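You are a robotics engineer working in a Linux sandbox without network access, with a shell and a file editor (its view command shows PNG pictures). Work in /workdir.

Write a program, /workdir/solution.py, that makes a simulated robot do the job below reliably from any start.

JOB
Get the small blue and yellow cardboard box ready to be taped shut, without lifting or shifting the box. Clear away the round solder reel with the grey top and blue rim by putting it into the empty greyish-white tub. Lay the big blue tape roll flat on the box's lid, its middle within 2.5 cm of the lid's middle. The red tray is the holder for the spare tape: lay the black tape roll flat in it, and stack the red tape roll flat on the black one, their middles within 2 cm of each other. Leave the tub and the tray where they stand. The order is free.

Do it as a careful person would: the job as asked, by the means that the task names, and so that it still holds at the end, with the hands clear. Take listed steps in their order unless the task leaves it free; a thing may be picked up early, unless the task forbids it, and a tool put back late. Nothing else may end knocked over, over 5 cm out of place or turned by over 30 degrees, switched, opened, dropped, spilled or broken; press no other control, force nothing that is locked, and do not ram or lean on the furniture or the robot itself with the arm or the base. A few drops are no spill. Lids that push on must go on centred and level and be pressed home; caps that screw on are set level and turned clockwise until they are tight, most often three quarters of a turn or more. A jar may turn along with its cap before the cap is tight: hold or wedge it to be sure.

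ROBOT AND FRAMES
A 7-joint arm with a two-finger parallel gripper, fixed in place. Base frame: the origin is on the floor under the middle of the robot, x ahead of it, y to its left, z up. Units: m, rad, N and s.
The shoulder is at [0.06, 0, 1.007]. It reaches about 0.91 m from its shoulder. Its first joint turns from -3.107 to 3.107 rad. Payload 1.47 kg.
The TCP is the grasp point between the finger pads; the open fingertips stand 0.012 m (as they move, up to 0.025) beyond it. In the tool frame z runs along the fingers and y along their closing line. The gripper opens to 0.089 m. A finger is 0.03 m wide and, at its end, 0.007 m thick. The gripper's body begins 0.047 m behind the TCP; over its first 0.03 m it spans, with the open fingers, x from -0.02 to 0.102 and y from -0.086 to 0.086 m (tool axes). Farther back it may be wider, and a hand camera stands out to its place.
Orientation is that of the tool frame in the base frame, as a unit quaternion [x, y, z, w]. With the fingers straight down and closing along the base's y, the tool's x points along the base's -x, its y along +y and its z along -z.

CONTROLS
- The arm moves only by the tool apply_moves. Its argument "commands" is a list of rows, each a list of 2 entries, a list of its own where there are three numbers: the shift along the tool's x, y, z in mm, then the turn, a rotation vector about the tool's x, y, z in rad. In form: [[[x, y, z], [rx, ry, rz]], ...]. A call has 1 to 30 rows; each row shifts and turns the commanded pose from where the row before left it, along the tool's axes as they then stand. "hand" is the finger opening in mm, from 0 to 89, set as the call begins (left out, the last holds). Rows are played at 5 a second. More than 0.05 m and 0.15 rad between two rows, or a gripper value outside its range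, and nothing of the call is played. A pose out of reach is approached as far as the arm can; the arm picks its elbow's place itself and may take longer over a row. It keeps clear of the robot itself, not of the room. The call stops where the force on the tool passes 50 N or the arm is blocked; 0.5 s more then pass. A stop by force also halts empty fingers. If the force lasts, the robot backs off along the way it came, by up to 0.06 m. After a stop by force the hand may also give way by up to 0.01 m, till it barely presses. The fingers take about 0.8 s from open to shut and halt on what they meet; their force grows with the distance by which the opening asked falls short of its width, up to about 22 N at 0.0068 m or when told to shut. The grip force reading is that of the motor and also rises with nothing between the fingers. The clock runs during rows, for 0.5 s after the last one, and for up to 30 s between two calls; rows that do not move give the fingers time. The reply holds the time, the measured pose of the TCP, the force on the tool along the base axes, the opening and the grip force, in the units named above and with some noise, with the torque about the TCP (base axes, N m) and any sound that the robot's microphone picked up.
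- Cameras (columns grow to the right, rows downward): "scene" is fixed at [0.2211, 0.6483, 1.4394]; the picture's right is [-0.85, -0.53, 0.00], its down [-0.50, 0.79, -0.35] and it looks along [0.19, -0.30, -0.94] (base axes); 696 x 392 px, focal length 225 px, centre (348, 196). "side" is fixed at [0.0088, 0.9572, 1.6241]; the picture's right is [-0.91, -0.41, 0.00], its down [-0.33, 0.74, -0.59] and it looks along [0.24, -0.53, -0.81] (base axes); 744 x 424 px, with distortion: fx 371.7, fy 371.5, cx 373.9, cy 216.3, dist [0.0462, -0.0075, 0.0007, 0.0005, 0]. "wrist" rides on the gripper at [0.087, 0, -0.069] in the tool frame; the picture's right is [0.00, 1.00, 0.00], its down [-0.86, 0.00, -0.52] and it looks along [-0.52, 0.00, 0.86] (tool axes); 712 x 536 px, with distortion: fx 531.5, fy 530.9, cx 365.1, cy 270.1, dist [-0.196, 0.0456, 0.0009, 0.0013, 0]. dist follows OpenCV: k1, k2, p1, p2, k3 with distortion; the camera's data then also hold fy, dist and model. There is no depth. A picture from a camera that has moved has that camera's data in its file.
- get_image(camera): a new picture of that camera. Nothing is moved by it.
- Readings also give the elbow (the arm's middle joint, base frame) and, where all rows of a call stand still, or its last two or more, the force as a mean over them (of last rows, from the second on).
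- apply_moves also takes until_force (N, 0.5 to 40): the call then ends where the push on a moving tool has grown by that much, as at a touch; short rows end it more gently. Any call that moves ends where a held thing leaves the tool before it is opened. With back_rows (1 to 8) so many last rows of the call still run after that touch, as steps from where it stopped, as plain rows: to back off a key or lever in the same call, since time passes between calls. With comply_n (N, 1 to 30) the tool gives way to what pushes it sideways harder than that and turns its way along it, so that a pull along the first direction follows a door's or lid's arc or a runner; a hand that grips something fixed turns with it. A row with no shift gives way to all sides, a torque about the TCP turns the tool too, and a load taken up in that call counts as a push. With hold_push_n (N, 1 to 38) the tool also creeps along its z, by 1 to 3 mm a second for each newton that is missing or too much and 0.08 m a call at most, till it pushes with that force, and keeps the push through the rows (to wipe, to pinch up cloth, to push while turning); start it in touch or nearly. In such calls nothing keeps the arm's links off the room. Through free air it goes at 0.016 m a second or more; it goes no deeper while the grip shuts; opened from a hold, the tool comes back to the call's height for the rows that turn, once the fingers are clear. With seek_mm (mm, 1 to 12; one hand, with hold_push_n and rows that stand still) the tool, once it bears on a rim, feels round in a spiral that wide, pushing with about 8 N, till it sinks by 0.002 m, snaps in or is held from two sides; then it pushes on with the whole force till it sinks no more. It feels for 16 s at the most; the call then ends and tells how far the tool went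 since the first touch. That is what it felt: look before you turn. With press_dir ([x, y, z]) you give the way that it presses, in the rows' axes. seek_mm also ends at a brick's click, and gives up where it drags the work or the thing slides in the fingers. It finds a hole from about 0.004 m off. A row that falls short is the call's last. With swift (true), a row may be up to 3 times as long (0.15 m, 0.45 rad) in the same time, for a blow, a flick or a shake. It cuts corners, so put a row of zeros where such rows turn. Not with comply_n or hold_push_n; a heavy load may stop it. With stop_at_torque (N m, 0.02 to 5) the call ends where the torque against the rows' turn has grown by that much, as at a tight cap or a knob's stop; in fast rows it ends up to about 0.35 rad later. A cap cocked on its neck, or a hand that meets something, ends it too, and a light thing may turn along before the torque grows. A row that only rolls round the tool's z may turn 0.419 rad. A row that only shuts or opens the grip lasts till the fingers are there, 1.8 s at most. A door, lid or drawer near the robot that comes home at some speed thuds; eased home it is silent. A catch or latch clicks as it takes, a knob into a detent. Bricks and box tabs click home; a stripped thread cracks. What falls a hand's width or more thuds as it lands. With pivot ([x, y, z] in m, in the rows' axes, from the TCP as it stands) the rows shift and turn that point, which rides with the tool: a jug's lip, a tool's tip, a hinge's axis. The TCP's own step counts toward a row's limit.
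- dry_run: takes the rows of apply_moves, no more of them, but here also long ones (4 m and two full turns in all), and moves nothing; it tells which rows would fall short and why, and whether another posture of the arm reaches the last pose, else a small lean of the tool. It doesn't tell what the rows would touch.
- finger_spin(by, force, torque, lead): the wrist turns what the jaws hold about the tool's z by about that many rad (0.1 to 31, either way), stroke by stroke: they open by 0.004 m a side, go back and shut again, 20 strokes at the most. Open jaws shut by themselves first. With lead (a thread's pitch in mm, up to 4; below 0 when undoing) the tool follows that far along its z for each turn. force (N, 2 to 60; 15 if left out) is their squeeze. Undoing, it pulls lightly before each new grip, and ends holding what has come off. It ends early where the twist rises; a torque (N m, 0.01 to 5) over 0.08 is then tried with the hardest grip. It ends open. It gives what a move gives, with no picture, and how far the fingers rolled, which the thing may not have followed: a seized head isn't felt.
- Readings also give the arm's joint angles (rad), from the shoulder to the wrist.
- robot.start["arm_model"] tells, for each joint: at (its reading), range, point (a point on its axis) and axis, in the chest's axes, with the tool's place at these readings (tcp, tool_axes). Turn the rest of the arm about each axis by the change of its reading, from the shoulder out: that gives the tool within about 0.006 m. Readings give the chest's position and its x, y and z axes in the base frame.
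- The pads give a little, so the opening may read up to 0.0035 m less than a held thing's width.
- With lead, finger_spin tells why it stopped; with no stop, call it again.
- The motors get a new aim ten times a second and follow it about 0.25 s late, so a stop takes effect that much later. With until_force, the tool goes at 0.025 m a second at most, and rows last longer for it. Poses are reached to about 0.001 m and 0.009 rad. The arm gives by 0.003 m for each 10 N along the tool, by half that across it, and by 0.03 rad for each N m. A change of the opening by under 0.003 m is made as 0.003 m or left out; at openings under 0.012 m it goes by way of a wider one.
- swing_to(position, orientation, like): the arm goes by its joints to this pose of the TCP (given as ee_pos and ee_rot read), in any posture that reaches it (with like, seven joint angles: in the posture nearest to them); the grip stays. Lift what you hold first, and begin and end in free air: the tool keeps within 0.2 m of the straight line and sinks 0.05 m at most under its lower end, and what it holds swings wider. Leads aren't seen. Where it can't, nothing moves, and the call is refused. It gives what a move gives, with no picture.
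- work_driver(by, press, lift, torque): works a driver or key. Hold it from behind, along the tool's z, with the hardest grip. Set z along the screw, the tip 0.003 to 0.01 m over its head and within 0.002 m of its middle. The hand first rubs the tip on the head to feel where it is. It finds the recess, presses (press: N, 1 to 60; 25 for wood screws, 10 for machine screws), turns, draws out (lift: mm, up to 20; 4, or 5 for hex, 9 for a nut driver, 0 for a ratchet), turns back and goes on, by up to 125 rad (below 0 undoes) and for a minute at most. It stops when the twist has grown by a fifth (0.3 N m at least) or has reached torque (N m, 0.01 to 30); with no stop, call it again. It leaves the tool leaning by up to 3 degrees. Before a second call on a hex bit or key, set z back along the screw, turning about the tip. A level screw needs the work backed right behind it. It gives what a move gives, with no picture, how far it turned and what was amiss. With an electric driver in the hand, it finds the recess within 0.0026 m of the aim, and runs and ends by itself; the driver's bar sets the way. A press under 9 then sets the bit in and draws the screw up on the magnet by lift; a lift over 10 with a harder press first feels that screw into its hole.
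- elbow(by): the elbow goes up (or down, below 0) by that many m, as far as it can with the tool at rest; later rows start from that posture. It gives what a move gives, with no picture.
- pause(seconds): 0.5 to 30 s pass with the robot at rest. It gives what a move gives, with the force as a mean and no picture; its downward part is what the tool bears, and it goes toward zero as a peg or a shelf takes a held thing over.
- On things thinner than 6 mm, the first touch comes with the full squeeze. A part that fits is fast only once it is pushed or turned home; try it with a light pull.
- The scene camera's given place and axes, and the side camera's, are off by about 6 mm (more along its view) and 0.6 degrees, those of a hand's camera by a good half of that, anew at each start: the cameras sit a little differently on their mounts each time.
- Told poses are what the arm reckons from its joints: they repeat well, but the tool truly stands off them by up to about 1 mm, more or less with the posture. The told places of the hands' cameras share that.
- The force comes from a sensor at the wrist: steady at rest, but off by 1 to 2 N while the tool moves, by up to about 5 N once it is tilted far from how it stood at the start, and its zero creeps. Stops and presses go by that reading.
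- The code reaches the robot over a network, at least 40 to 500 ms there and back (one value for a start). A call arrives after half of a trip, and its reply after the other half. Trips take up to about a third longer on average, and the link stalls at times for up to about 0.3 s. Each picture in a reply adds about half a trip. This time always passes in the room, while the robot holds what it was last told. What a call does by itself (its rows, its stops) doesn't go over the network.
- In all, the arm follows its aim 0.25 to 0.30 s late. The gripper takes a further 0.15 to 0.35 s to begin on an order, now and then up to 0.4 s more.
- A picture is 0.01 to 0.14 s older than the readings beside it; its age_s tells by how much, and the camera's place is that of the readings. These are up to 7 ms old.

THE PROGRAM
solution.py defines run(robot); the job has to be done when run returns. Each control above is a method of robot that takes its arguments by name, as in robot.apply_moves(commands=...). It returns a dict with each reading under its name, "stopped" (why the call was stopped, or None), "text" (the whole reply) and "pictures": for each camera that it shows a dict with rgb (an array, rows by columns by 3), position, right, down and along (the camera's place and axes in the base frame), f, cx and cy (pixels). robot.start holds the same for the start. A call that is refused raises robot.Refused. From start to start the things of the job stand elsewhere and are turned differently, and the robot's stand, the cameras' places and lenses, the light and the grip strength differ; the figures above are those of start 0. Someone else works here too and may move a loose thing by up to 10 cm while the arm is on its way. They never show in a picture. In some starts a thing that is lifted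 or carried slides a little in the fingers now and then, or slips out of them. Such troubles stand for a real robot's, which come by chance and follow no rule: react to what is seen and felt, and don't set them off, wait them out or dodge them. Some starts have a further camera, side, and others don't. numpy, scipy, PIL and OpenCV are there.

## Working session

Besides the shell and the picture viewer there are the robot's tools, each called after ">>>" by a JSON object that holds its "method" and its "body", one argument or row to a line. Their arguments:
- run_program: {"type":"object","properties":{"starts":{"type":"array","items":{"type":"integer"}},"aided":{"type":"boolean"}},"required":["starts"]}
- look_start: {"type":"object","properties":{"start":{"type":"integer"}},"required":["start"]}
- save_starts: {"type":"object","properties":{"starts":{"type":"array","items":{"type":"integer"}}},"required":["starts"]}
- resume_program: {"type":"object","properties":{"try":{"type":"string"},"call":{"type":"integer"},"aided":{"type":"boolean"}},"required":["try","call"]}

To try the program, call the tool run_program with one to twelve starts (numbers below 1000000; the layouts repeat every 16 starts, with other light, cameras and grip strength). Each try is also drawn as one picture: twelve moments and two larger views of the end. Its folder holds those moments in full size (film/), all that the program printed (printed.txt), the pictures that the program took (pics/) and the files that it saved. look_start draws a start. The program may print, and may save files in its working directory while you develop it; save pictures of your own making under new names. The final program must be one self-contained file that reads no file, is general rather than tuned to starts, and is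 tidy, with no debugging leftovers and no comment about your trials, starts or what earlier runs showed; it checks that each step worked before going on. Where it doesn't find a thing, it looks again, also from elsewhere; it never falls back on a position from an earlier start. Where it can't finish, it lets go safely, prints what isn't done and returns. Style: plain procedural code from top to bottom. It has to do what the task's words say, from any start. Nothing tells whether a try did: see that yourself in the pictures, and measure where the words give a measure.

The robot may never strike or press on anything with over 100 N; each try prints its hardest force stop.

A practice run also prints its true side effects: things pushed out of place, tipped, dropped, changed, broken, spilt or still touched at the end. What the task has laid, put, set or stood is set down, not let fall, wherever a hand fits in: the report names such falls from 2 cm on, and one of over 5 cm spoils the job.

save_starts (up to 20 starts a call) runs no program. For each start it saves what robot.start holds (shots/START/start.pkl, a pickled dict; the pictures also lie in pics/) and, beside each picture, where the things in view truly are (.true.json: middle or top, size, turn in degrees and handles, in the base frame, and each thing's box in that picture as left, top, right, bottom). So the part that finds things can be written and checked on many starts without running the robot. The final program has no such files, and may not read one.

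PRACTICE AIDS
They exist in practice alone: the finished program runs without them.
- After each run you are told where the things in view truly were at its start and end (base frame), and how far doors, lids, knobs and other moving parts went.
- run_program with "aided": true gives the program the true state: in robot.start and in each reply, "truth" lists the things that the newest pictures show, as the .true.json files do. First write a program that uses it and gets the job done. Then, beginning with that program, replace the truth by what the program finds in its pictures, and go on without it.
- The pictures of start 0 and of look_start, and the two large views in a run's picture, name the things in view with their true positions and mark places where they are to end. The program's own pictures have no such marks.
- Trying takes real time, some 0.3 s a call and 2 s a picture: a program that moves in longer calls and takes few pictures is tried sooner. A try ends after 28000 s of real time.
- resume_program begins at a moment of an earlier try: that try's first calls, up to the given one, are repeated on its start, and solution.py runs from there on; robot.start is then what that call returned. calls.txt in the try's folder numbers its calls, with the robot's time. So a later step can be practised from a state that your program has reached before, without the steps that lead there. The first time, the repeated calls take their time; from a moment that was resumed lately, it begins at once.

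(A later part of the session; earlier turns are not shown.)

```bash
cd /workdir && cat mk.sh dev.py && wc -l main.py && sed -n 1,330p main.py
```

```text
#!/bin/bash
D=${1:-'{}'}
(cat main.py; sed "s/__DROP__/$D/" dev.py) > solution.py
python -c "import ast;ast.parse(open('solution.py').read())"


DROP = __DROP__
_run, _begin, _carry = run, begin, carry
_S = {'job': None, 'carry': None, 'dropped': {}, 'truth': {}}
def begin(robot):
    _S['job'] = _begin(robot); return _S['job']
def carry(job, hold, goal):
    _S['carry'] = (hold['name'], current_pose(job), goal)
    try: return _carry(job, hold, goal)
    finally: _S['carry'] = None
def run(robot):
    import builtins, traceback
    global print
    f = open('dbg.txt', 'w'); fj = open('joints.txt', 'w'); n = [0]; t = [0]
    rng = np.random.default_rng(int(robot.start['pictures']['wrist']['rgb'].sum()))
    share = {k: rng.uniform(*v) for k, v in DROP.items()}
    def raw(k, **a):
        r = getattr(robot, k)(**a); n[0] += 1; t[0] = r.get('t', t[0]); builtins.print(n[0], np.round(r.get('joint angles', []), 2).tolist(), np.round(current_pose({**_S['job'], 'reply': r}), 2).tolist() if 'ee_pos' in r and 'joint angles' in r else '', file=fj); fj.flush(); return r
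    class P:
        start = robot.start; Refused = robot.Refused
        def __getattr__(s, k):
            def call(**a):
                c = _S['carry']
                if k == 'apply_moves' and c and c[0] in share and c[0] not in _S['dropped']:
                    rep = _S['job']['reply']; p = np.array(rep['ee_pos']); R = Rotation.from_quat(rep['ee_rot']).as_matrix()
                    total = np.linalg.norm((c[2] - c[1])[:2]); want = share[c[0]]
                    for i, (sh, tu) in enumerate(a['commands']):
                        q = p + R @ np.array(sh) / 1000
                        prog = lambda x: np.linalg.norm(x[:2] - c[1][:2]) - want if want > 0 else -want - np.linalg.norm(x[:2] - c[2][:2])
                        if prog(q) > 0 and np.linalg.norm((q - p)[:2]) > 0.001:
                            u = np.clip(-prog(p) / (prog(q) - prog(p) + 1e-9), 0, 1)
                            rows = a['commands'][:i] + [[(np.array(sh) * u).tolist(), (np.array(tu) * u).tolist()]]
                            raw('apply_moves', commands=rows)
                            raw('apply_moves', commands=[STILL, STILL], hand=min(89, 1000 * rep['opening'] + 14))
                            r = dict(raw('apply_moves', commands=[STILL], hand=0)); r['stopped'] = 'dropped on purpose'
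                            _S['dropped'][c[0]] = True
                            return r
                        p, R = q, R @ Rotation.from_rotvec(tu).as_matrix()
                r = raw(k, **a)
                if r.get('stopped') and 'as much as was asked' not in r['stopped'] or 'sound' in r['text'] or 'heard' in r['text'] or 'short' in r['text']:
                    builtins.print(f'[{n[0]} {t[0]}] !!', str(r.get('stopped'))[:60], r.get('contact_force'), r.get('opening'), [l[:100] for l in r['text'].split('\n') if 'sound' in l or 'heard' in l or 'short' in l], file=f)
                return r
            return call
    def print(*a):
        builtins.print(f'[{n[0]} {t[0]}]', *[str(x).replace('array', '')[:400].split('; the commanded')[0] for x in a], file=f); f.flush()
        if str(a[0]).startswith(('NOT', 'The')): builtins.print(*a[:2] if a[0].startswith('NOT') else a[:1])
    np.set_printoptions(suppress=True, legacy='1.25')
    try: _run(P())
    except Exception: builtins.print(traceback.format_exc(), file=f); f.flush(); raise
985 main.py
"""Clears the solder reel into the tub, lays the blue roll on the box and stacks the spare tapes in the tray.

Everything is found with the hand camera, by fitting outlines of known size to the edges in its pictures.
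A pose of the tool is (x, y, z, yaw, lean): yaw is the heading of the camera's side of the hand, and lean
tips the fingers that way, which lengthens the reach.
"""
import cv2
import numpy as np
from scipy.spatial.transform import Rotation

UP = np.array([0.0, 0.0, 1.0])
RISE = np.array([0.0, 0.0, 1.0, 0.0, 0.0])
STILL = [[0.0, 0.0, 0.0], [0.0, 0.0, 0.0]]
STEPS = [('black', 'tray'), ('red', 'black'), ('reel', 'tub'), ('blue', 'box')]
NAMES = {'black': 'black tape', 'red': 'red tape', 'reel': 'solder reel', 'blue': 'blue roll'}
PLACES = {'tray': 'into the tray', 'black': 'onto the black tape', 'tub': 'into the tub', 'box': 'onto the box'}

CAMERA_AT = np.array([0.0869, 0.0, -0.0696])
CAMERA_AXES = np.array([[0.0, -0.8558, -0.5173], [1.0, 0.0, 0.0], [0.0, -0.5173, 0.8558]])
CAMERA_DOWN = 0.54      # the lean at which the camera looks straight down
WIDE_OPEN = 0.089
SAFE_HEIGHT = 0.20      # of the TCP over the bench: the fingers pass over the bottles
CARRY_HEIGHT = 0.045    # of a carried thing over the bench: it passes over the low clutter
TRAY_FLOOR = 0.004

# width: what the jaws take; approach: their opening on the way down; bite: how far the pads reach below the
# top; aside: how far the thing's middle lies from the TCP. The blue roll is too wide and is taken by its wall.
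GRIPS = {'black': {'width': 0.062, 'approach': 0.080, 'bite': 0.014, 'aside': 0.0},
         'red': {'width': 0.062, 'approach': 0.080, 'bite': 0.014, 'aside': 0.0},
         'reel': {'width': 0.057, 'approach': 0.076, 'bite': 0.007, 'aside': 0.0},
         'blue': {'width': 0.023, 'approach': 0.046, 'bite': 0.022, 'aside': 0.0352}}


# ------------------------------------------------------------------ outlines of the things and of the hand

GREEN, VALUE, RED, BLUE, HUE = range(5)


def circle(radius, channel=GREEN, sign=1, count=48):
    """Edge points as rows (x, y, z, tangent, channel); sign is 1 where the inside is the brighter side."""
    angle = np.arange(count) * 2 * np.pi / count
    c, s, o = np.cos(angle), np.sin(angle), np.zeros(count)
    return np.column_stack([radius * c, radius * s, o, -sign * s, sign * c, o, o + channel])


def line(start, end, channel, count):
    """Edge points along a line whose left side is the brighter one."""
    start, end = np.array(start, float), np.array(end, float)
    along = (end - start) / np.linalg.norm(end - start)
    return np.array([[*point, *along, channel] for point in np.linspace(start, end, count)])


def rectangle(length, width, corner, channel):
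    a, b, c = length / 2, width / 2, corner
    sides = [((c - a, -b), (a - c, -b)), ((a, c - b), (a, b - c)),
             ((a - c, b), (c - a, b)), ((-a, b - c), (-a, c - b))]
    return np.vstack([line((*start, 0), (*end, 0), channel, 20) for start, end in sides])


TAPE_CORE = np.vstack([circle(0.0204), circle(0.01715, sign=-1)])

# A thing's place is the middle of its top. rests: heights over the bench at which to look for its foot;
# face: a radius at which it shows its colour; slop: how far the picture's edges may lie off its outline.
# It is known by the edges on its top, or else by the silhouette of a drum (radius, length, waist, channel).
THINGS = {
    'black': {'radius': 0.031, 'height': 0.019, 'rests': (0.002, 0.026), 'face': 0.026, 'edges': TAPE_CORE},
    'red': {'radius': 0.031, 'height': 0.019, 'rests': (0.002, 0.026), 'face': 0.026,
            'edges': np.vstack([TAPE_CORE, circle(0.0311, RED)])},
    'blue': {'radius': 0.047, 'height': 0.030, 'rests': (0.0, 0.015, 0.030), 'face': 0.039,
             'edges': np.vstack([circle(0.0305), circle(0.0278, sign=-1), circle(0.0468, BLUE)])},
    'reel': {'radius': 0.0285, 'height': 0.024, 'rests': (0.004, 0.030), 'face': 0.027,
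             'edges': np.vstack([circle(0.0255), circle(0.0255, BLUE, -1), circle(0.0068, RED, count=12)])},
    'upturned reel': {'radius': 0.0285, 'height': 0.024, 'rests': (0.004, 0.020), 'face': 0.020,
                      'edges': np.vstack([circle(0.0285, VALUE, count=36), circle(0.0285, BLUE, count=36),
                                          circle(0.0027, VALUE, -1, count=24)])},
    'standing reel': {'radius': 0.0285, 'height': 0.024, 'rests': (0.005,), 'face': 0.027, 'slop': 0.001,
                      'drum': (0.0285, 0.024, 0.0265, HUE)},
    'tub': {'radius': 0.042, 'height': 0.060, 'rests': (0.0,), 'face': 0.036,
            'edges': np.vstack([circle(0.0417, count=72), circle(0.0383, sign=-1, count=36)])},
    'box': {'radius': 0.040, 'height': 0.030, 'rests': (0.0,), 'face': 0.038, 'cornered': True,
            'edges': rectangle(0.080, 0.090, 0.003, VALUE)},
    'tray': {'radius': 0.055, 'height': 0.018, 'rests': (0.0,), 'face': 0.048, 'cornered': True, 'slop': 0.0012,
             'edges': rectangle(0.110, 0.115, 0.014, RED)},
    'red-capped bottle': {'radius': 0.027, 'height': 0.151, 'rests': (0.0,), 'face': 0.008, 'slop': 0.001,
                          'drum': (0.015, 0.016, 0.015, RED)},
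    'blue-capped bottle': {'radius': 0.027, 'height': 0.151, 'rests': (0.0,), 'face': 0.008, 'slop': 0.001,
                           'drum': (0.015, 0.016, 0.015, HUE)},
}


def tip_length(opening):
    """How far the fingertips stand beyond the TCP; they swing on links of 55 mm."""
    return np.sqrt(0.055 ** 2 - (opening / 2 - 0.009) ** 2) - 0.030


def finger_outline(opening):
    """The fingers' outline as the hand camera sees it, in the tool frame."""
    y, z = opening / 2, tip_length(opening)
    right = np.vstack([line((0.0145, y + 0.003, z - 0.0015), (0.0145, y + 0.0055, z - 0.0015), VALUE, 8),
                       line((0.016, y + 0.0065, z - 0.005), (0.016, y + 0.0065, z - 0.013), VALUE, 10),
                       line((-0.010, y, z - 0.001), (0.011, y, z - 0.001), VALUE, 14),
                       line((-0.015, y, z - 0.018), (-0.015, y, z - 0.006), VALUE, 10)])
    return np.vstack([right, right * [1, -1, 1, -1, 1, -1, 1]])


def hand_points(opening):
    """Points on the outside of the fingers, the links, the body and the camera, in the tool frame."""
    y, z = opening / 2, tip_length(opening)
    slices = [(-0.015, 0.015, y + 0.007, z), (-0.012, 0.012, y + 0.014, z - 0.012),
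              (-0.015, 0.015, y + 0.018, z - 0.04), (-0.008, 0.008, 0.060 + 0.3 * opening, -0.045),
              (-0.008, 0.008, 0.060 + 0.3 * opening, -0.075)]
    points = [(x, side * half, depth) for back, front, half, depth in slices
              for x in (back, 0.0, front) for side in (-1, 1)]
    blocks = [(-0.027, 0.027, 0.055, -0.047), (-0.033, 0.033, 0.055, -0.09), (-0.038, 0.038, 0.052, -0.13),
              (-0.040, 0.040, 0.058, -0.17), (-0.057, -0.03, 0.019, -0.08), (-0.057, -0.03, 0.019, -0.12),
              (0.07, 0.112, 0.018, -0.06), (0.03, 0.112, 0.018, -0.10)]
    points += [(x, across, depth) for back, front, half, depth in blocks
               for x in np.linspace(back, front, 4) for across in np.linspace(-half, half, 5)]
    return np.array(points)


def body_points(name, place, turn, margin=0.0):
    """Points round the top and the foot of a thing."""
    thing = THINGS[name]
    ring = (thing['edges'] if 'cornered' in thing else circle(thing['radius'], count=24))[:, :3]
    ring = ring * (1 + margin / thing['radius'])
    return place + np.vstack([ring + margin * UP, ring - (thing['height'] + margin) * UP]) @ turn.T


def tipped_turns(*tilts):
    return [Rotation.from_rotvec(tilt * way[:3]).as_matrix() for tilt in tilts for way in circle(1.0, count=19)]


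def yaw_matrix(yaw):
    return Rotation.from_rotvec(yaw * UP).as_matrix()


def orientation(pose):
    return Rotation.from_euler('ZY', [pose[3], -pose[4]]).as_matrix() * [1, -1, -1]


# ------------------------------------------------------------------ finding things in pictures

def project(view, points):
    """The pixels of points in the base frame."""
    local = (points - view['place']) @ view['axes']
    depth = np.maximum(local[..., 2], 0.01)
    x, y = local[..., 0] / depth, local[..., 1] / depth
    k1, k2, p1, p2, k3 = view['dist']
    r2 = x * x + y * y
    gain = 1 + r2 * (k1 + r2 * (k2 + r2 * k3))
    u = x * gain + 2 * p1 * x * y + p2 * (r2 + 2 * x * x)
    v = y * gain + 2 * p2 * x * y + p1 * (r2 + 2 * y * y)
    return np.clip(np.stack([u, v], -1) * view['focal'] + view['centre'], -9999, 9999)


def sample(image, pixels):
    """An image's values at a grid of pixels; 0 outside it."""
    return cv2.remap(image, pixels.astype(np.float32), None, cv2.INTER_LINEAR)


def hide(view, points):
    """Marks the part of the picture that a convex body covers."""
    cv2.fillConvexPoly(view['free'], cv2.convexHull(project(view, points).round().astype(np.int32)), 0)


def make_view(picture, opening, mount_error):
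    """A hand camera picture with its geometry, its colour channels and the part the fingers leave free."""
    axes = np.column_stack([picture[key] for key in ('right', 'down', 'along')])
    tool = Rotation.from_matrix(axes @ CAMERA_AXES.T).as_matrix()
    r, g, b = np.moveaxis(cv2.GaussianBlur(picture['rgb'].astype(np.float32), (0, 0), 0.7), -1, 0)
    view = {'place': picture['position'] + tool @ mount_error, 'axes': axes,
            'tcp': picture['position'] - tool @ CAMERA_AT, 'tool': tool,
            'focal': np.array([picture['f'], picture.get('fy', picture['f'])]),
            'centre': np.array([picture['cx'], picture['cy']]) - 0.5, 'dist': picture.get('dist', np.zeros(5)),
            'rgb': picture['rgb'], 'free': np.ones(r.shape, np.float32),
            'channels': [g, np.maximum(np.maximum(r, g), b), r - np.maximum(g, b), b - np.maximum(r, g),
                         200 * (b - r) / (b + 25)]}
    profile = ((-0.001, 0.001), (0.008, 0.001), (0.013, -0.015), (0.025, -0.05), (-0.001, -0.05))
    for side in (-1, 1):
        finger = [(x, side * (opening / 2 + y), tip_length(opening) + z) for x in (-0.017, 0.017) for y, z in profile]
        hide(view, view['tcp'] + np.array(finger) @ tool.T)
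    return view


def measure_edges(view, edges, place, turn, span):
    """For each point of an outline: its pixel, the way to its bright side, the offset and the strength of the
    picture's edge within about span pixels, and whether the point is in view."""
    points = place + edges[:, :3] @ turn.T
    pixels = project(view, points)
    along = project(view, points + 0.0005 * edges[:, 3:6] @ turn.T) - pixels
    normal = along[:, ::-1] * [1, -1] / (np.linalg.norm(along, axis=1, keepdims=True) + 1e-9)
    steps = np.arange(-2 * np.ceil(span) - 3, 2 * np.ceil(span) + 4) / 2
    probes = pixels[:, None] + steps[None, :, None] * normal[:, None]
    profile = np.zeros(probes.shape[:2], np.float32)
    for channel in np.unique(edges[:, 6]).astype(int):
        rows = edges[:, 6] == channel
        profile[rows] = sample(view['channels'][channel], probes[rows])
    free = sample(view['free'], probes) > 0.99
    slope = (profile[:, 4:] - profile[:, :-4]) * (free[:, 4:] & free[:, :-4])
    before, at, after, steps = slope[:, :-2], slope[:, 1:-1], slope[:, 2:], steps[3:-3]
    peaks = at * (at >= before) * (at > after) * np.exp(-0.5 * (steps / span) ** 2)
    best = np.arange(len(edges)), peaks.argmax(1)
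    bend = np.minimum(before[best] - 2 * at[best] + after[best], -1e-6)
    offset = steps[best[1]] + np.clip(0.25 * (before[best] - after[best]) / bend, -0.25, 0.25)
    middle = free.shape[1] // 2
    shown = free[:, middle - 4:middle + 5].all(1)
    return pixels, normal, offset, at[best] * (peaks[best] > 0) * shown, shown


def fit(view, edges, place, turn, slack, spans, tolerance=0.0005):
    """Moves an outline onto the picture's edges; slack tells what shifts (m) and turns (rad) are likely.
    Returns its pose, the share of its visible points that lie on an edge, and the share that is visible."""
    slack, change = np.array(slack, float), np.zeros(6)

    def moved(by):
        return place + by[:3] * slack[:3], turn @ Rotation.from_rotvec(by[3:] * slack[3:]).as_matrix()

    for span in spans:
        pixels, normal, offset, strength, _ = measure_edges(view, edges, *moved(change), span)
        nudged = [moved(change + nudge) for nudge in 1e-3 * np.eye(6)]
        jacobian = np.column_stack([((project(view, p + edges[:, :3] @ r.T) - pixels) * normal).sum(1) / 1e-3
                                    for p, r in nudged])
        step = np.zeros(6)
        for scale in (span, span / 2, span / 4, span / 4):
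            weight = np.clip(strength / 15, 0, 1) / (1 + ((offset - jacobian @ step) / scale) ** 2) ** 2 / span ** 2
            step = np.linalg.solve(jacobian.T @ (jacobian * weight[:, None]) + np.eye(6),
                                   jacobian.T @ (weight * offset) - change)
        change = change + step
    end_place, end_turn = moved(change)
    limit = max(1.0, tolerance * view['focal'][0] / np.linalg.norm(end_place - view['place']))
    _, _, offset, strength, shown = measure_edges(view, edges, end_place, end_turn, limit + 2)
    agree = np.clip(strength / 12, 0, 1) * (np.abs(offset) < limit)
    return end_place, end_turn, agree.sum() / max(shown.sum(), 1), shown.mean()


def find_mount_error(pictures, opening):
    """How the camera sits off its told place, from where it sees the fingers against a changing background."""
    view = make_view(dict(pictures[0], rgb=np.max([p['rgb'] for p in pictures], 0)), opening, np.zeros(3))
    view['free'][:] = 1
    place, _, match, _ = fit(view, finger_outline(opening), view['tcp'], view['tool'],
                             [0.01, 0.01, 0.01, 0, 0, 0], (30, 20, 12, 6, 4, 4))
    return view['tool'].T @ (view['tcp'] - place) * (match > 0.6)


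def plane_pixels(view, centre, half, cell):
    """A square grid on the level plane through centre, and its pixels."""
    axis = np.arange(-round(half / cell), round(half / cell) + 1) * cell
    grid = np.stack(np.broadcast_arrays(axis[None, :], axis[:, None], 0.0), -1) + centre
    return grid, project(view, grid)


def gaze_point(view, height):
    along = view['axes'][:, 2]
    return view['place'] + along * (height - view['place'][2]) / along[2]


def find_bench_height(views):
    """The height of the plane on which neighbouring pictures show the same grain."""
    def agreement(height, cell):
        total = 0.0
        for pair in zip(views, views[1:]):
            centre, product = np.mean([gaze_point(view, height) for view in pair], 0), 1.0
            for view in pair:
                pixels = plane_pixels(view, centre, 0.24, cell)[1]
                flat = sample(cv2.GaussianBlur(view['channels'][GREEN], (0, 0), 400 * cell), pixels)
                grain = np.tanh((flat - cv2.GaussianBlur(flat, (0, 0), 2.5)) / 4)
                product = product * grain * cv2.erode(sample(view['free'], pixels), np.ones((7, 7)))
            total += product.sum()
        return total

    rough = max(np.arange(0.60, 0.88, 0.008), key=lambda height: agreement(height, 0.005))
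    return max(rough + np.arange(-8, 9) * 0.001, key=lambda height: agreement(height, 0.002))


def outline(view, look, place, turn):
    """A thing's edges as this camera would see them at a pose."""
    if 'edges' in THINGS[look]:
        return THINGS[look]['edges']
    radius, length, waist, channel = THINGS[look]['drum']
    rims = np.vstack([circle(radius)[:, :3], circle(radius)[:, :3] - length * UP])
    pixels = project(view, place + rims @ turn.T).astype(np.float32)
    hull = cv2.convexHull(pixels, clockwise=True, returnPoints=False)[:, 0]
    corners = rims[np.r_[hull, hull[0]]]
    way = np.r_[0, np.cumsum(np.linalg.norm(np.diff(corners, axis=0), axis=1))]
    points = np.column_stack([np.interp(np.linspace(0, way[-1], 73), way, column) for column in corners.T])
    along = np.diff(points, axis=0)
    points = points[:-1] + along / 2
    points[np.abs(points[:, 2] + length / 2) < 0.44 * length, :2] *= waist / radius
    return np.column_stack([points, along / np.linalg.norm(along, axis=1)[:, None], np.full(72, channel)])


def candidates(view, look, centre, half, turns, count):
    """The poses on a level plane at which the picture's slopes suit a thing's outline best."""
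    cell = 0.0015 if len(turns) == 1 or half < 0.2 else 0.003
    size = int(1.6 * THINGS[look]['radius'] / cell) + 2
    grid, pixels = plane_pixels(view, centre, half + size * cell, cell)
    free = cv2.erode(sample(view['free'], pixels), np.ones((3, 3))) > 0.99
    blur = 0.5 * cell * view['focal'][0] / max(view['place'][2] - centre[2], 0.05)
    ray = centre - view['place']
    flatten = np.eye(3) - np.outer(UP, ray / ray[2])
    outlines = [outline(view, look, centre, turn) for turn in turns]
    scores = np.zeros((len(turns), *free.shape), np.float32)
    for channel in np.unique(outlines[0][:, 6]).astype(int):
        flat = sample(cv2.GaussianBlur(view['channels'][channel], (0, 0), blur), pixels)
        slopes = np.array([cv2.Sobel(flat, cv2.CV_32F, 1 - k, k) / 4 for k in (0, 1)])
        slopes *= free / np.sqrt((slopes ** 2).sum(0) + 15 ** 2)
        for score, turn, every in zip(scores, turns, outlines):
            edges = every[every[:, 6] == channel]
            cells = np.clip(np.round(edges[:, :3] @ turn.T @ flatten / cell).astype(int), -size, size) + size
            bright = np.cross(UP, edges[:, 3:6] @ turn.T @ flatten)
            bright /= len(every) * np.maximum(np.linalg.norm(bright, axis=1, keepdims=True), 0.5)
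            for k in (0, 1):
                kernel = np.zeros((2 * size + 1, 2 * size + 1), np.float32)
                np.add.at(kernel, (cells[:, 1], cells[:, 0]), bright[:, k])
                score += cv2.filter2D(slopes[k], -1, kernel, borderType=cv2.BORDER_CONSTANT)
    scores *= np.abs(grid - centre).max(-1) <= half
    found = []
    while len(found) < count and scores.max() > 0.12:
        index, row, column = np.unravel_index(scores.argmax(), scores.shape)
        found.append((grid[row, column], turns[index]))
        apart = np.linalg.norm(grid - grid[row, column], axis=2)
        scores[index if half < 0.02 else slice(None), apart < 0.009 + half * (half < 0.02)] = 0
    return found


def ring_colours(view, place, turn, radius):
    pixels = project(view, place + circle(radius)[None, :, :3] @ turn.T)
    free = sample(view['free'], pixels)[0] > 0.99
    return sample(view['rgb'], pixels)[0][free] + 1.0 if free.any() else np.ones((1, 3))
```

```bash
cd /workdir && sed -n 330,660p main.py
```

```text
    return sample(view['rgb'], pixels)[0][free] + 1.0 if free.any() else np.ones((1, 3))


def is_grey(colour):
    return np.ptp(colour) < 0.25 * colour.max() + 6


def colour_suits(view, look, place, turn):
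    colours = ring_colours(view, place, turn, THINGS[look]['face'])
    r, g, b = face = np.median(colours, 0)
    if look == 'black':
        core = np.median(ring_colours(view, place, turn, 0.0188), 0)
        return is_grey(face) and core[0] > 1.15 * r and core[0] > 1.05 * core[2]
    if look == 'reel':
        label = np.median(ring_colours(view, place, turn, 0.019), 0)
        return b / r > 1.08 * label[2] / label[0] and np.ptp(label) < 0.3 * label.max() and label[1] > 1.1 * g
    if look == 'tub':
        return is_grey(face)
    if look == 'box':
        return np.mean((colours[:, 2] > 1.25 * colours[:, 0]) | (colours[:, 2] > 245)) > 0.3
    if look.endswith('bottle'):
        shoulder = np.median(ring_colours(view, place - 0.032 * UP, turn, 0.022), 0)
        if not is_grey(shoulder) or shoulder[1] < 1.15 * np.median(view['channels'][GREEN]):
            return False
    return r > 1.2 * max(g, b) if look.startswith(('red', 'tray')) else b > 1.15 * r and b > 1.05 * g


def refine(view, look, place, turn, lift=0.005, tilt=0.0):
    """Fits a thing near a guessed pose. Returns a sighting, or None if the picture does not bear it out."""
    thing = THINGS[look]
    scale = view['focal'][0] / np.linalg.norm(place - view['place'])
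    spans = np.maximum(scale * np.array([0.004, 0.003, 0.002, 0.0015, 0.001, 0.0007]), 2)
    slack = [0.01, 0.01, lift, tilt, tilt, 0.2 * ('cornered' in thing)]
    for stage in (spans,) if 'edges' in thing else (spans[:3], spans[2:]):
        edges = outline(view, look, place, turn)
        place, turn, match, shown = fit(view, edges, place, turn, slack, stage, thing.get('slop', 0.0005))
    if match < (0.75 if tilt else 0.62) or shown < 0.3 or not colour_suits(view, look, place, turn):
        return None
    return {'look': look, 'place': place, 'turn': turn, 'match': match, 'shown': shown, 'view': view}


def tilt_of(seen):
    return np.linalg.norm(seen['turn'][:2, 2])


def middle_of(seen):
    return seen['place'] - THINGS[seen['look']]['height'] / 2 * seen['turn'][:, 2]


def quality(seen):
    return seen['match'] * np.sqrt(seen['shown']) - 0.1 * (tilt_of(seen) > 0.1) if seen else 0.0


def detect(view, look, bench, near, half, tipped=()):
    """The sightings of a thing in one picture, lying flat or else tipped in one of the given ways."""
    thing, found = THINGS[look], []
    for rest in thing['rests']:
        height = bench + rest + thing['height']
        centre = gaze_point(view, height) if near is None else np.array([near[0], near[1], height])
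        if tipped:
            for place, _ in candidates(view, look, centre, half, tipped, 2):
                found += [refine(view, look, *guess, 0.008, 0.2)
                          for guess in candidates(view, look, place, 0.012, tipped, 6)]
        elif 'cornered' in thing:
            turns = [yaw_matrix(yaw) for yaw in np.linspace(0, np.pi, 24, endpoint=False)]
            found += [refine(view, look, place, turn @ yaw_matrix(extra))
                      for place, turn in candidates(view, look, centre, half, turns, 3) for extra in (0, np.pi / 2)]
        else:
            found += [refine(view, look, *guess) for guess in candidates(view, look, centre, half, [np.eye(3)], 3)]
    return [seen for seen in found if seen]


# ------------------------------------------------------------------ moving the arm

def azimuth(job, place):
    return np.arctan2(place[1] - job['shoulder'][1], place[0] - job['shoulder'][0])


def current_pose(job):
    """The measured pose, with the yaw counted the way the wrist is wound."""
    place = np.array(job['reply']['ee_pos'])
    tool = Rotation.from_quat(job['reply']['ee_rot']).as_matrix()
    wound = azimuth(job, place) - job['reply']['joint angles'][4] - job['reply']['joint angles'][6]
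    yaw = wound + (np.arctan2(tool[0, 1], -tool[1, 1]) - wound + np.pi) % (2 * np.pi) - np.pi
    return np.array([*place, yaw, np.arctan2(tool[2, 0], -tool[2, 2])])


def within_reach(job, pose):
    fingers = orientation(pose)[:, 2]
    wrist = pose[:3] - job['hand length'] * fingers - job['shoulder']
    along = wrist @ fingers
    across = np.linalg.norm(wrist - along * fingers) - job['wrist offset']
    return np.hypot(along, across) < job['arm length'] - 0.012


def move(job, goal, pace=0.03, **options):
    """Takes the tool straight to a pose, pace metres a row on average. Tells whether it got there."""
    start = current_pose(job)
    count = int(max(np.linalg.norm((goal - start)[:3]) / pace, np.linalg.norm((goal - start)[3:]) / 0.085)) + 1
    shares = np.linspace(0, 1, count + 1)[1:]
    if 'until_force' not in options:
        shares = (1 - np.cos(np.pi * shares)) / 2
    for first in range(0, count, 30):
        place, tool = np.array(job['reply']['ee_pos']), Rotation.from_quat(job['reply']['ee_rot']).as_matrix()
        rows = []
        for share in shares[first:first + 30]:
            pose = start + share * (goal - start)
            shift, turn = tool.T @ (pose[:3] - place), Rotation.from_matrix(tool.T @ orientation(pose)).as_rotvec()
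            shift, turn = shift / max(1, np.linalg.norm(shift) / 0.049), turn / max(1, np.linalg.norm(turn) / 0.149)
            rows.append([(1000 * shift).tolist(), turn.tolist()])
            place, tool = place + tool @ shift, tool @ Rotation.from_rotvec(turn).as_matrix()
        job['reply'] = job['robot'].apply_moves(commands=rows, **options)
        if job['reply']['stopped']:
            return False
    miss = current_pose(job) - goal
    return np.linalg.norm(miss[:3]) < 0.01 and np.linalg.norm(miss[3:]) < 0.06


def set_hand(job, opening):
    """Opens or shuts the fingers and returns the opening at which they came to rest."""
    job['reply'] = job['robot'].apply_moves(commands=[STILL], hand=1000 * opening)
    for _ in range(3):
        before = job['reply']['opening']
        if abs(before - opening) < 0.002:
            break
        job['reply'] = job['robot'].apply_moves(commands=[STILL])
        if abs(job['reply']['opening'] - before) < 0.0005:
            break
    return job['reply']['opening']


def at_least(pose, height):
    return pose + max(height - pose[2], 0) * RISE


def travel(job, goal):
    """Takes the empty hand to a pose, passing above everything on the bench."""
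    height = job['bench'] + SAFE_HEIGHT
    start = current_pose(job)
    if np.linalg.norm((goal - start)[:2]) < 0.015 and np.linalg.norm((goal - start)[3:]) < 0.05:
        return move(job, goal)
    if start[2] < height - 0.005:
        move(job, at_least(start, height))
    start, over = current_pose(job), at_least(goal, height)
    if start[2] < height - 0.02:
        return False
    if not all(within_reach(job, pose) for pose in np.linspace(start, over, 12)[1:]):
        middle = (start + over) / 2
        middle[:2] += 0.2 * (job['shoulder'][:2] - middle[:2])
        move(job, middle)
    return (move(job, over) or move(job, over)) and (goal[2] >= height or move(job, goal))


def restore_posture(job):
    """Swings the arm, high over the bench, back into its first posture if the wrist has turned over."""
    start, joints = job['robot'].start, job['reply']['joint angles']
    if abs(joints[4] - start['joint angles'][4]) > 1.9:
        place = np.array([*start['ee_pos'][:2], job['bench'] + 2 * SAFE_HEIGHT])
        if travel(job, np.array([*place, azimuth(job, place), 0.0])):
            job['reply'] = job['robot'].swing_to(position=place.tolist(), orientation=list(start['ee_rot']),
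                                                 like=list(start['joint angles']))
    print('  posture', joints, job['reply']['joint angles'])  # DEBUG


# ------------------------------------------------------------------ looking

def take_view(job):
    picture = job['robot'].get_image(camera='wrist')['pictures']['wrist']
    return make_view(picture, job['reply']['opening'], job['mount error'])


def camera_pose(job, point, yaw, lean, distance):
    """The tool's pose at which the camera looks at a point from a distance."""
    pose = np.array([0.0, 0.0, 0.0, yaw, lean])
    pose[:3] = point - orientation(pose) @ (CAMERA_AT + distance * CAMERA_AXES[:, 2])
    return pose


def sweep(job, headings, radius, lean):
    """Pictures from high up, along an arc round the robot."""
    headings = np.radians(headings)
    here, pictures = azimuth(job, current_pose(job)), []
    for heading in headings if abs(headings[0] - here) < abs(headings[-1] - here) else headings[::-1]:
        spot = job['shoulder'] + radius * np.array([np.cos(heading), np.sin(heading), 0.0]) + 0.11 * UP
        travel(job, np.array([*spot, heading, lean]))
        pictures.append(job['robot'].get_image(camera='wrist')['pictures']['wrist'])
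    return pictures


def view_for(job, view, look):
    """A standing reel is only a blue patch, so the other coloured things are hidden from the search for it."""
    if look == 'standing reel':
        view = dict(view, free=view['free'].copy())
        for name, seen in job['seen'].items():
            if name not in ('reel', 'tub'):
                hide(view, body_points(name, seen['place'], seen['turn'], 0.002))
    return view


def search(job, view, name, near=None, half=0.38, thorough=True):
    """The sightings of a thing in one picture. What may have fallen is also looked for tipped and tumbled."""
    found = detect(view, name, job['bench'], near, half)
    fallen = [(name, tipped_turns(0.3, 0.6, 0.9))] * (name in GRIPS)
    if name == 'reel':
        fallen += [('upturned reel', []), ('upturned reel', tipped_turns(0.3, 0.6, 0.9)),
                   ('standing reel', tipped_turns(1.2, np.pi / 2))]
    for look, turns in fallen:
        if thorough and not any(seen['match'] > 0.8 for seen in found):
            found += detect(view_for(job, view, look), look, job['bench'], near, half, turns)
    return found


def note_sightings(job, views, names, thorough):
    """Keeps for each thing the sighting that the pictures bear out best; returns those that none shows."""
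    missing = []
    for name in names:
        each = [max(search(job, view, name, thorough=thorough), key=quality, default=None) for view in views]
        good = [seen for seen in each if quality(seen) > 0.55]
        if good:
            job['seen'][name] = max(good, key=lambda seen: quality(seen) + sum(
                quality(other) for other in good if np.linalg.norm(other['place'] - seen['place']) < 0.03))
        else:
            missing.append(name)
    return missing


def survey(job, names):
    """Looks over the bench for some things, from further places while any is missing."""
    set_hand(job, WIDE_OPEN)
    for headings, radius, lean in (((15, 40, 65, 90), 0.56, CAMERA_DOWN), ((0, 28, 52, 78, 104), 0.70, 0.65),
                                   ((-10, 12, 32, 54, 76, 98, 120), 0.45, 0.50)):
        pictures = sweep(job, headings, radius, lean)
        first = 'mount error' not in job
        if first:
            job['mount error'] = find_mount_error(pictures, job['reply']['opening'])
        views = [make_view(picture, job['reply']['opening'], job['mount error']) for picture in pictures]
        if first:
            job['bench'] = find_bench_height(views)
        names = note_sightings(job, views, names, thorough=not first)
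        if not names:
            break
    for name in names:
        job['seen'].pop(name, None)


def sight(job, view, name):
    """Looks for a thing in a close picture, where it was last seen and round about, and keeps what is found.
    One picture leaves open which way a thing is tipped, so the picture before has a say."""
    last = job['seen'][name]
    found = refine(view_for(job, view, last['look']), last['look'], last['place'], last['turn'])
    if found is None or found['match'] < 0.85:
        options = [found] * bool(found) + search(job, view, name, last['place'], 0.15)
        found = max(options, default=None, key=lambda seen: quality(seen) + 0.3 * quality(
            refine(last.get('view', view), seen['look'], seen['place'], seen['turn'])))
    if found:
        job['seen'][name] = found
    print(f'  sight {name}:', found and (found['look'][:4], found['place'].round(4), found['turn'][:, 2].round(2), round(found['match'], 2), round(found['shown'], 2)))  # DEBUG
    return found


def locate(job, name):
    """Finds a thing with the empty hand: from above its last place, from higher up, then anywhere on the bench."""
    for distance, lean in ((0.28, 0.3), (0.40, CAMERA_DOWN), (None, None), (0.28, 0.45)):
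        if distance is None:
            survey(job, [name])
        elif name in job['seen']:
            place = job['seen'][name]['place']
            poses = [camera_pose(job, place, azimuth(job, place), more, distance) for more in np.arange(lean, 0.9, 0.08)]
            pose = next((pose for pose in poses if within_reach(job, pose)), poses[-1])
            travel(job, at_least(pose, job['bench'] + SAFE_HEIGHT))
            found = sight(job, take_view(job), name)
            if found and found['shown'] > 0.6:
                return True
    return False


def update_neighbours(job, name):
    """A falling thing may have pushed others: the picture that showed it tells where they are now."""
    seen = job['seen'][name]
    for other, last in job['seen'].items():
        if other != name and np.linalg.norm((last['place'] - seen['place'])[:2]) < 0.2:
            found = max(detect(seen['view'], last['look'], job['bench'], last['place'], 0.06), key=quality, default=None)
            if quality(found) > 0.75:
                job['seen'][other] = found


def settle_bench_height(job):
    """A close look at the tray tells the bench's height better than the survey does."""
    if locate(job, 'tray'):
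        job['bench'] = job['seen']['tray']['place'][2] - THINGS['tray']['height']


# ------------------------------------------------------------------ planning

def obstacles(job, without):
    """What stands on the bench, as upright cylinders (x, y, radius, top)."""
    rows = [(0.0, 0.0, 0.0, 0.0)]
    for name, seen in job['seen'].items():
        if name in without:
            continue
        thing, body = THINGS[name], body_points(name, seen['place'], seen['turn'])
        if name != 'tray':
            rows.append((*middle_of(seen)[:2], thing['radius'], body[:, 2].max()))
        if 'cornered' in thing:
            rows += [(x, y, 0.003, z) for x, y, z in body[:len(body) // 2:2]]
    return np.array(rows)


def clearance(cylinders, pose, points):
    """The least distance between the cylinders and points that ride with the tool."""
    points = pose[:3] + points @ orientation(pose).T
    beside = np.linalg.norm(points[:, None, :2] - cylinders[:, :2], axis=2) - cylinders[:, 2]
    above = points[:, None, 2] - cylinders[:, 3]
    return (np.hypot(np.maximum(beside, 0), np.maximum(above, 0)) + np.minimum(np.maximum(beside, above), 0)).min()


def crowding(cylinders, pose, points):
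    return (max(0.03 - clearance(cylinders, pose, points), 0) / 0.01) ** 2


def grasp_pose(job, name, yaw, lean, side):
    """The tool's pose for gripping a thing where it was last seen; a tipped one is taken just below its middle."""
    grip, seen = GRIPS[name], job['seen'][name]
    pose = np.array([0.0, 0.0, 0.0, yaw, lean])
    tool, body = orientation(pose), body_points(name, seen['place'], seen['turn'])
    tips = middle_of(seen) - 0.006 * UP if tilt_of(seen) > 0.15 else seen['place'] - grip['bite'] * UP
    tips[2] = max(tips[2], body[:, 2].min() + 0.003 + 0.015 * np.sin(lean))
    pose[:3] = tips - side * grip['aside'] * tool[:, 1] - tip_length(grip['width']) * tool[:, 2]
    return pose
```

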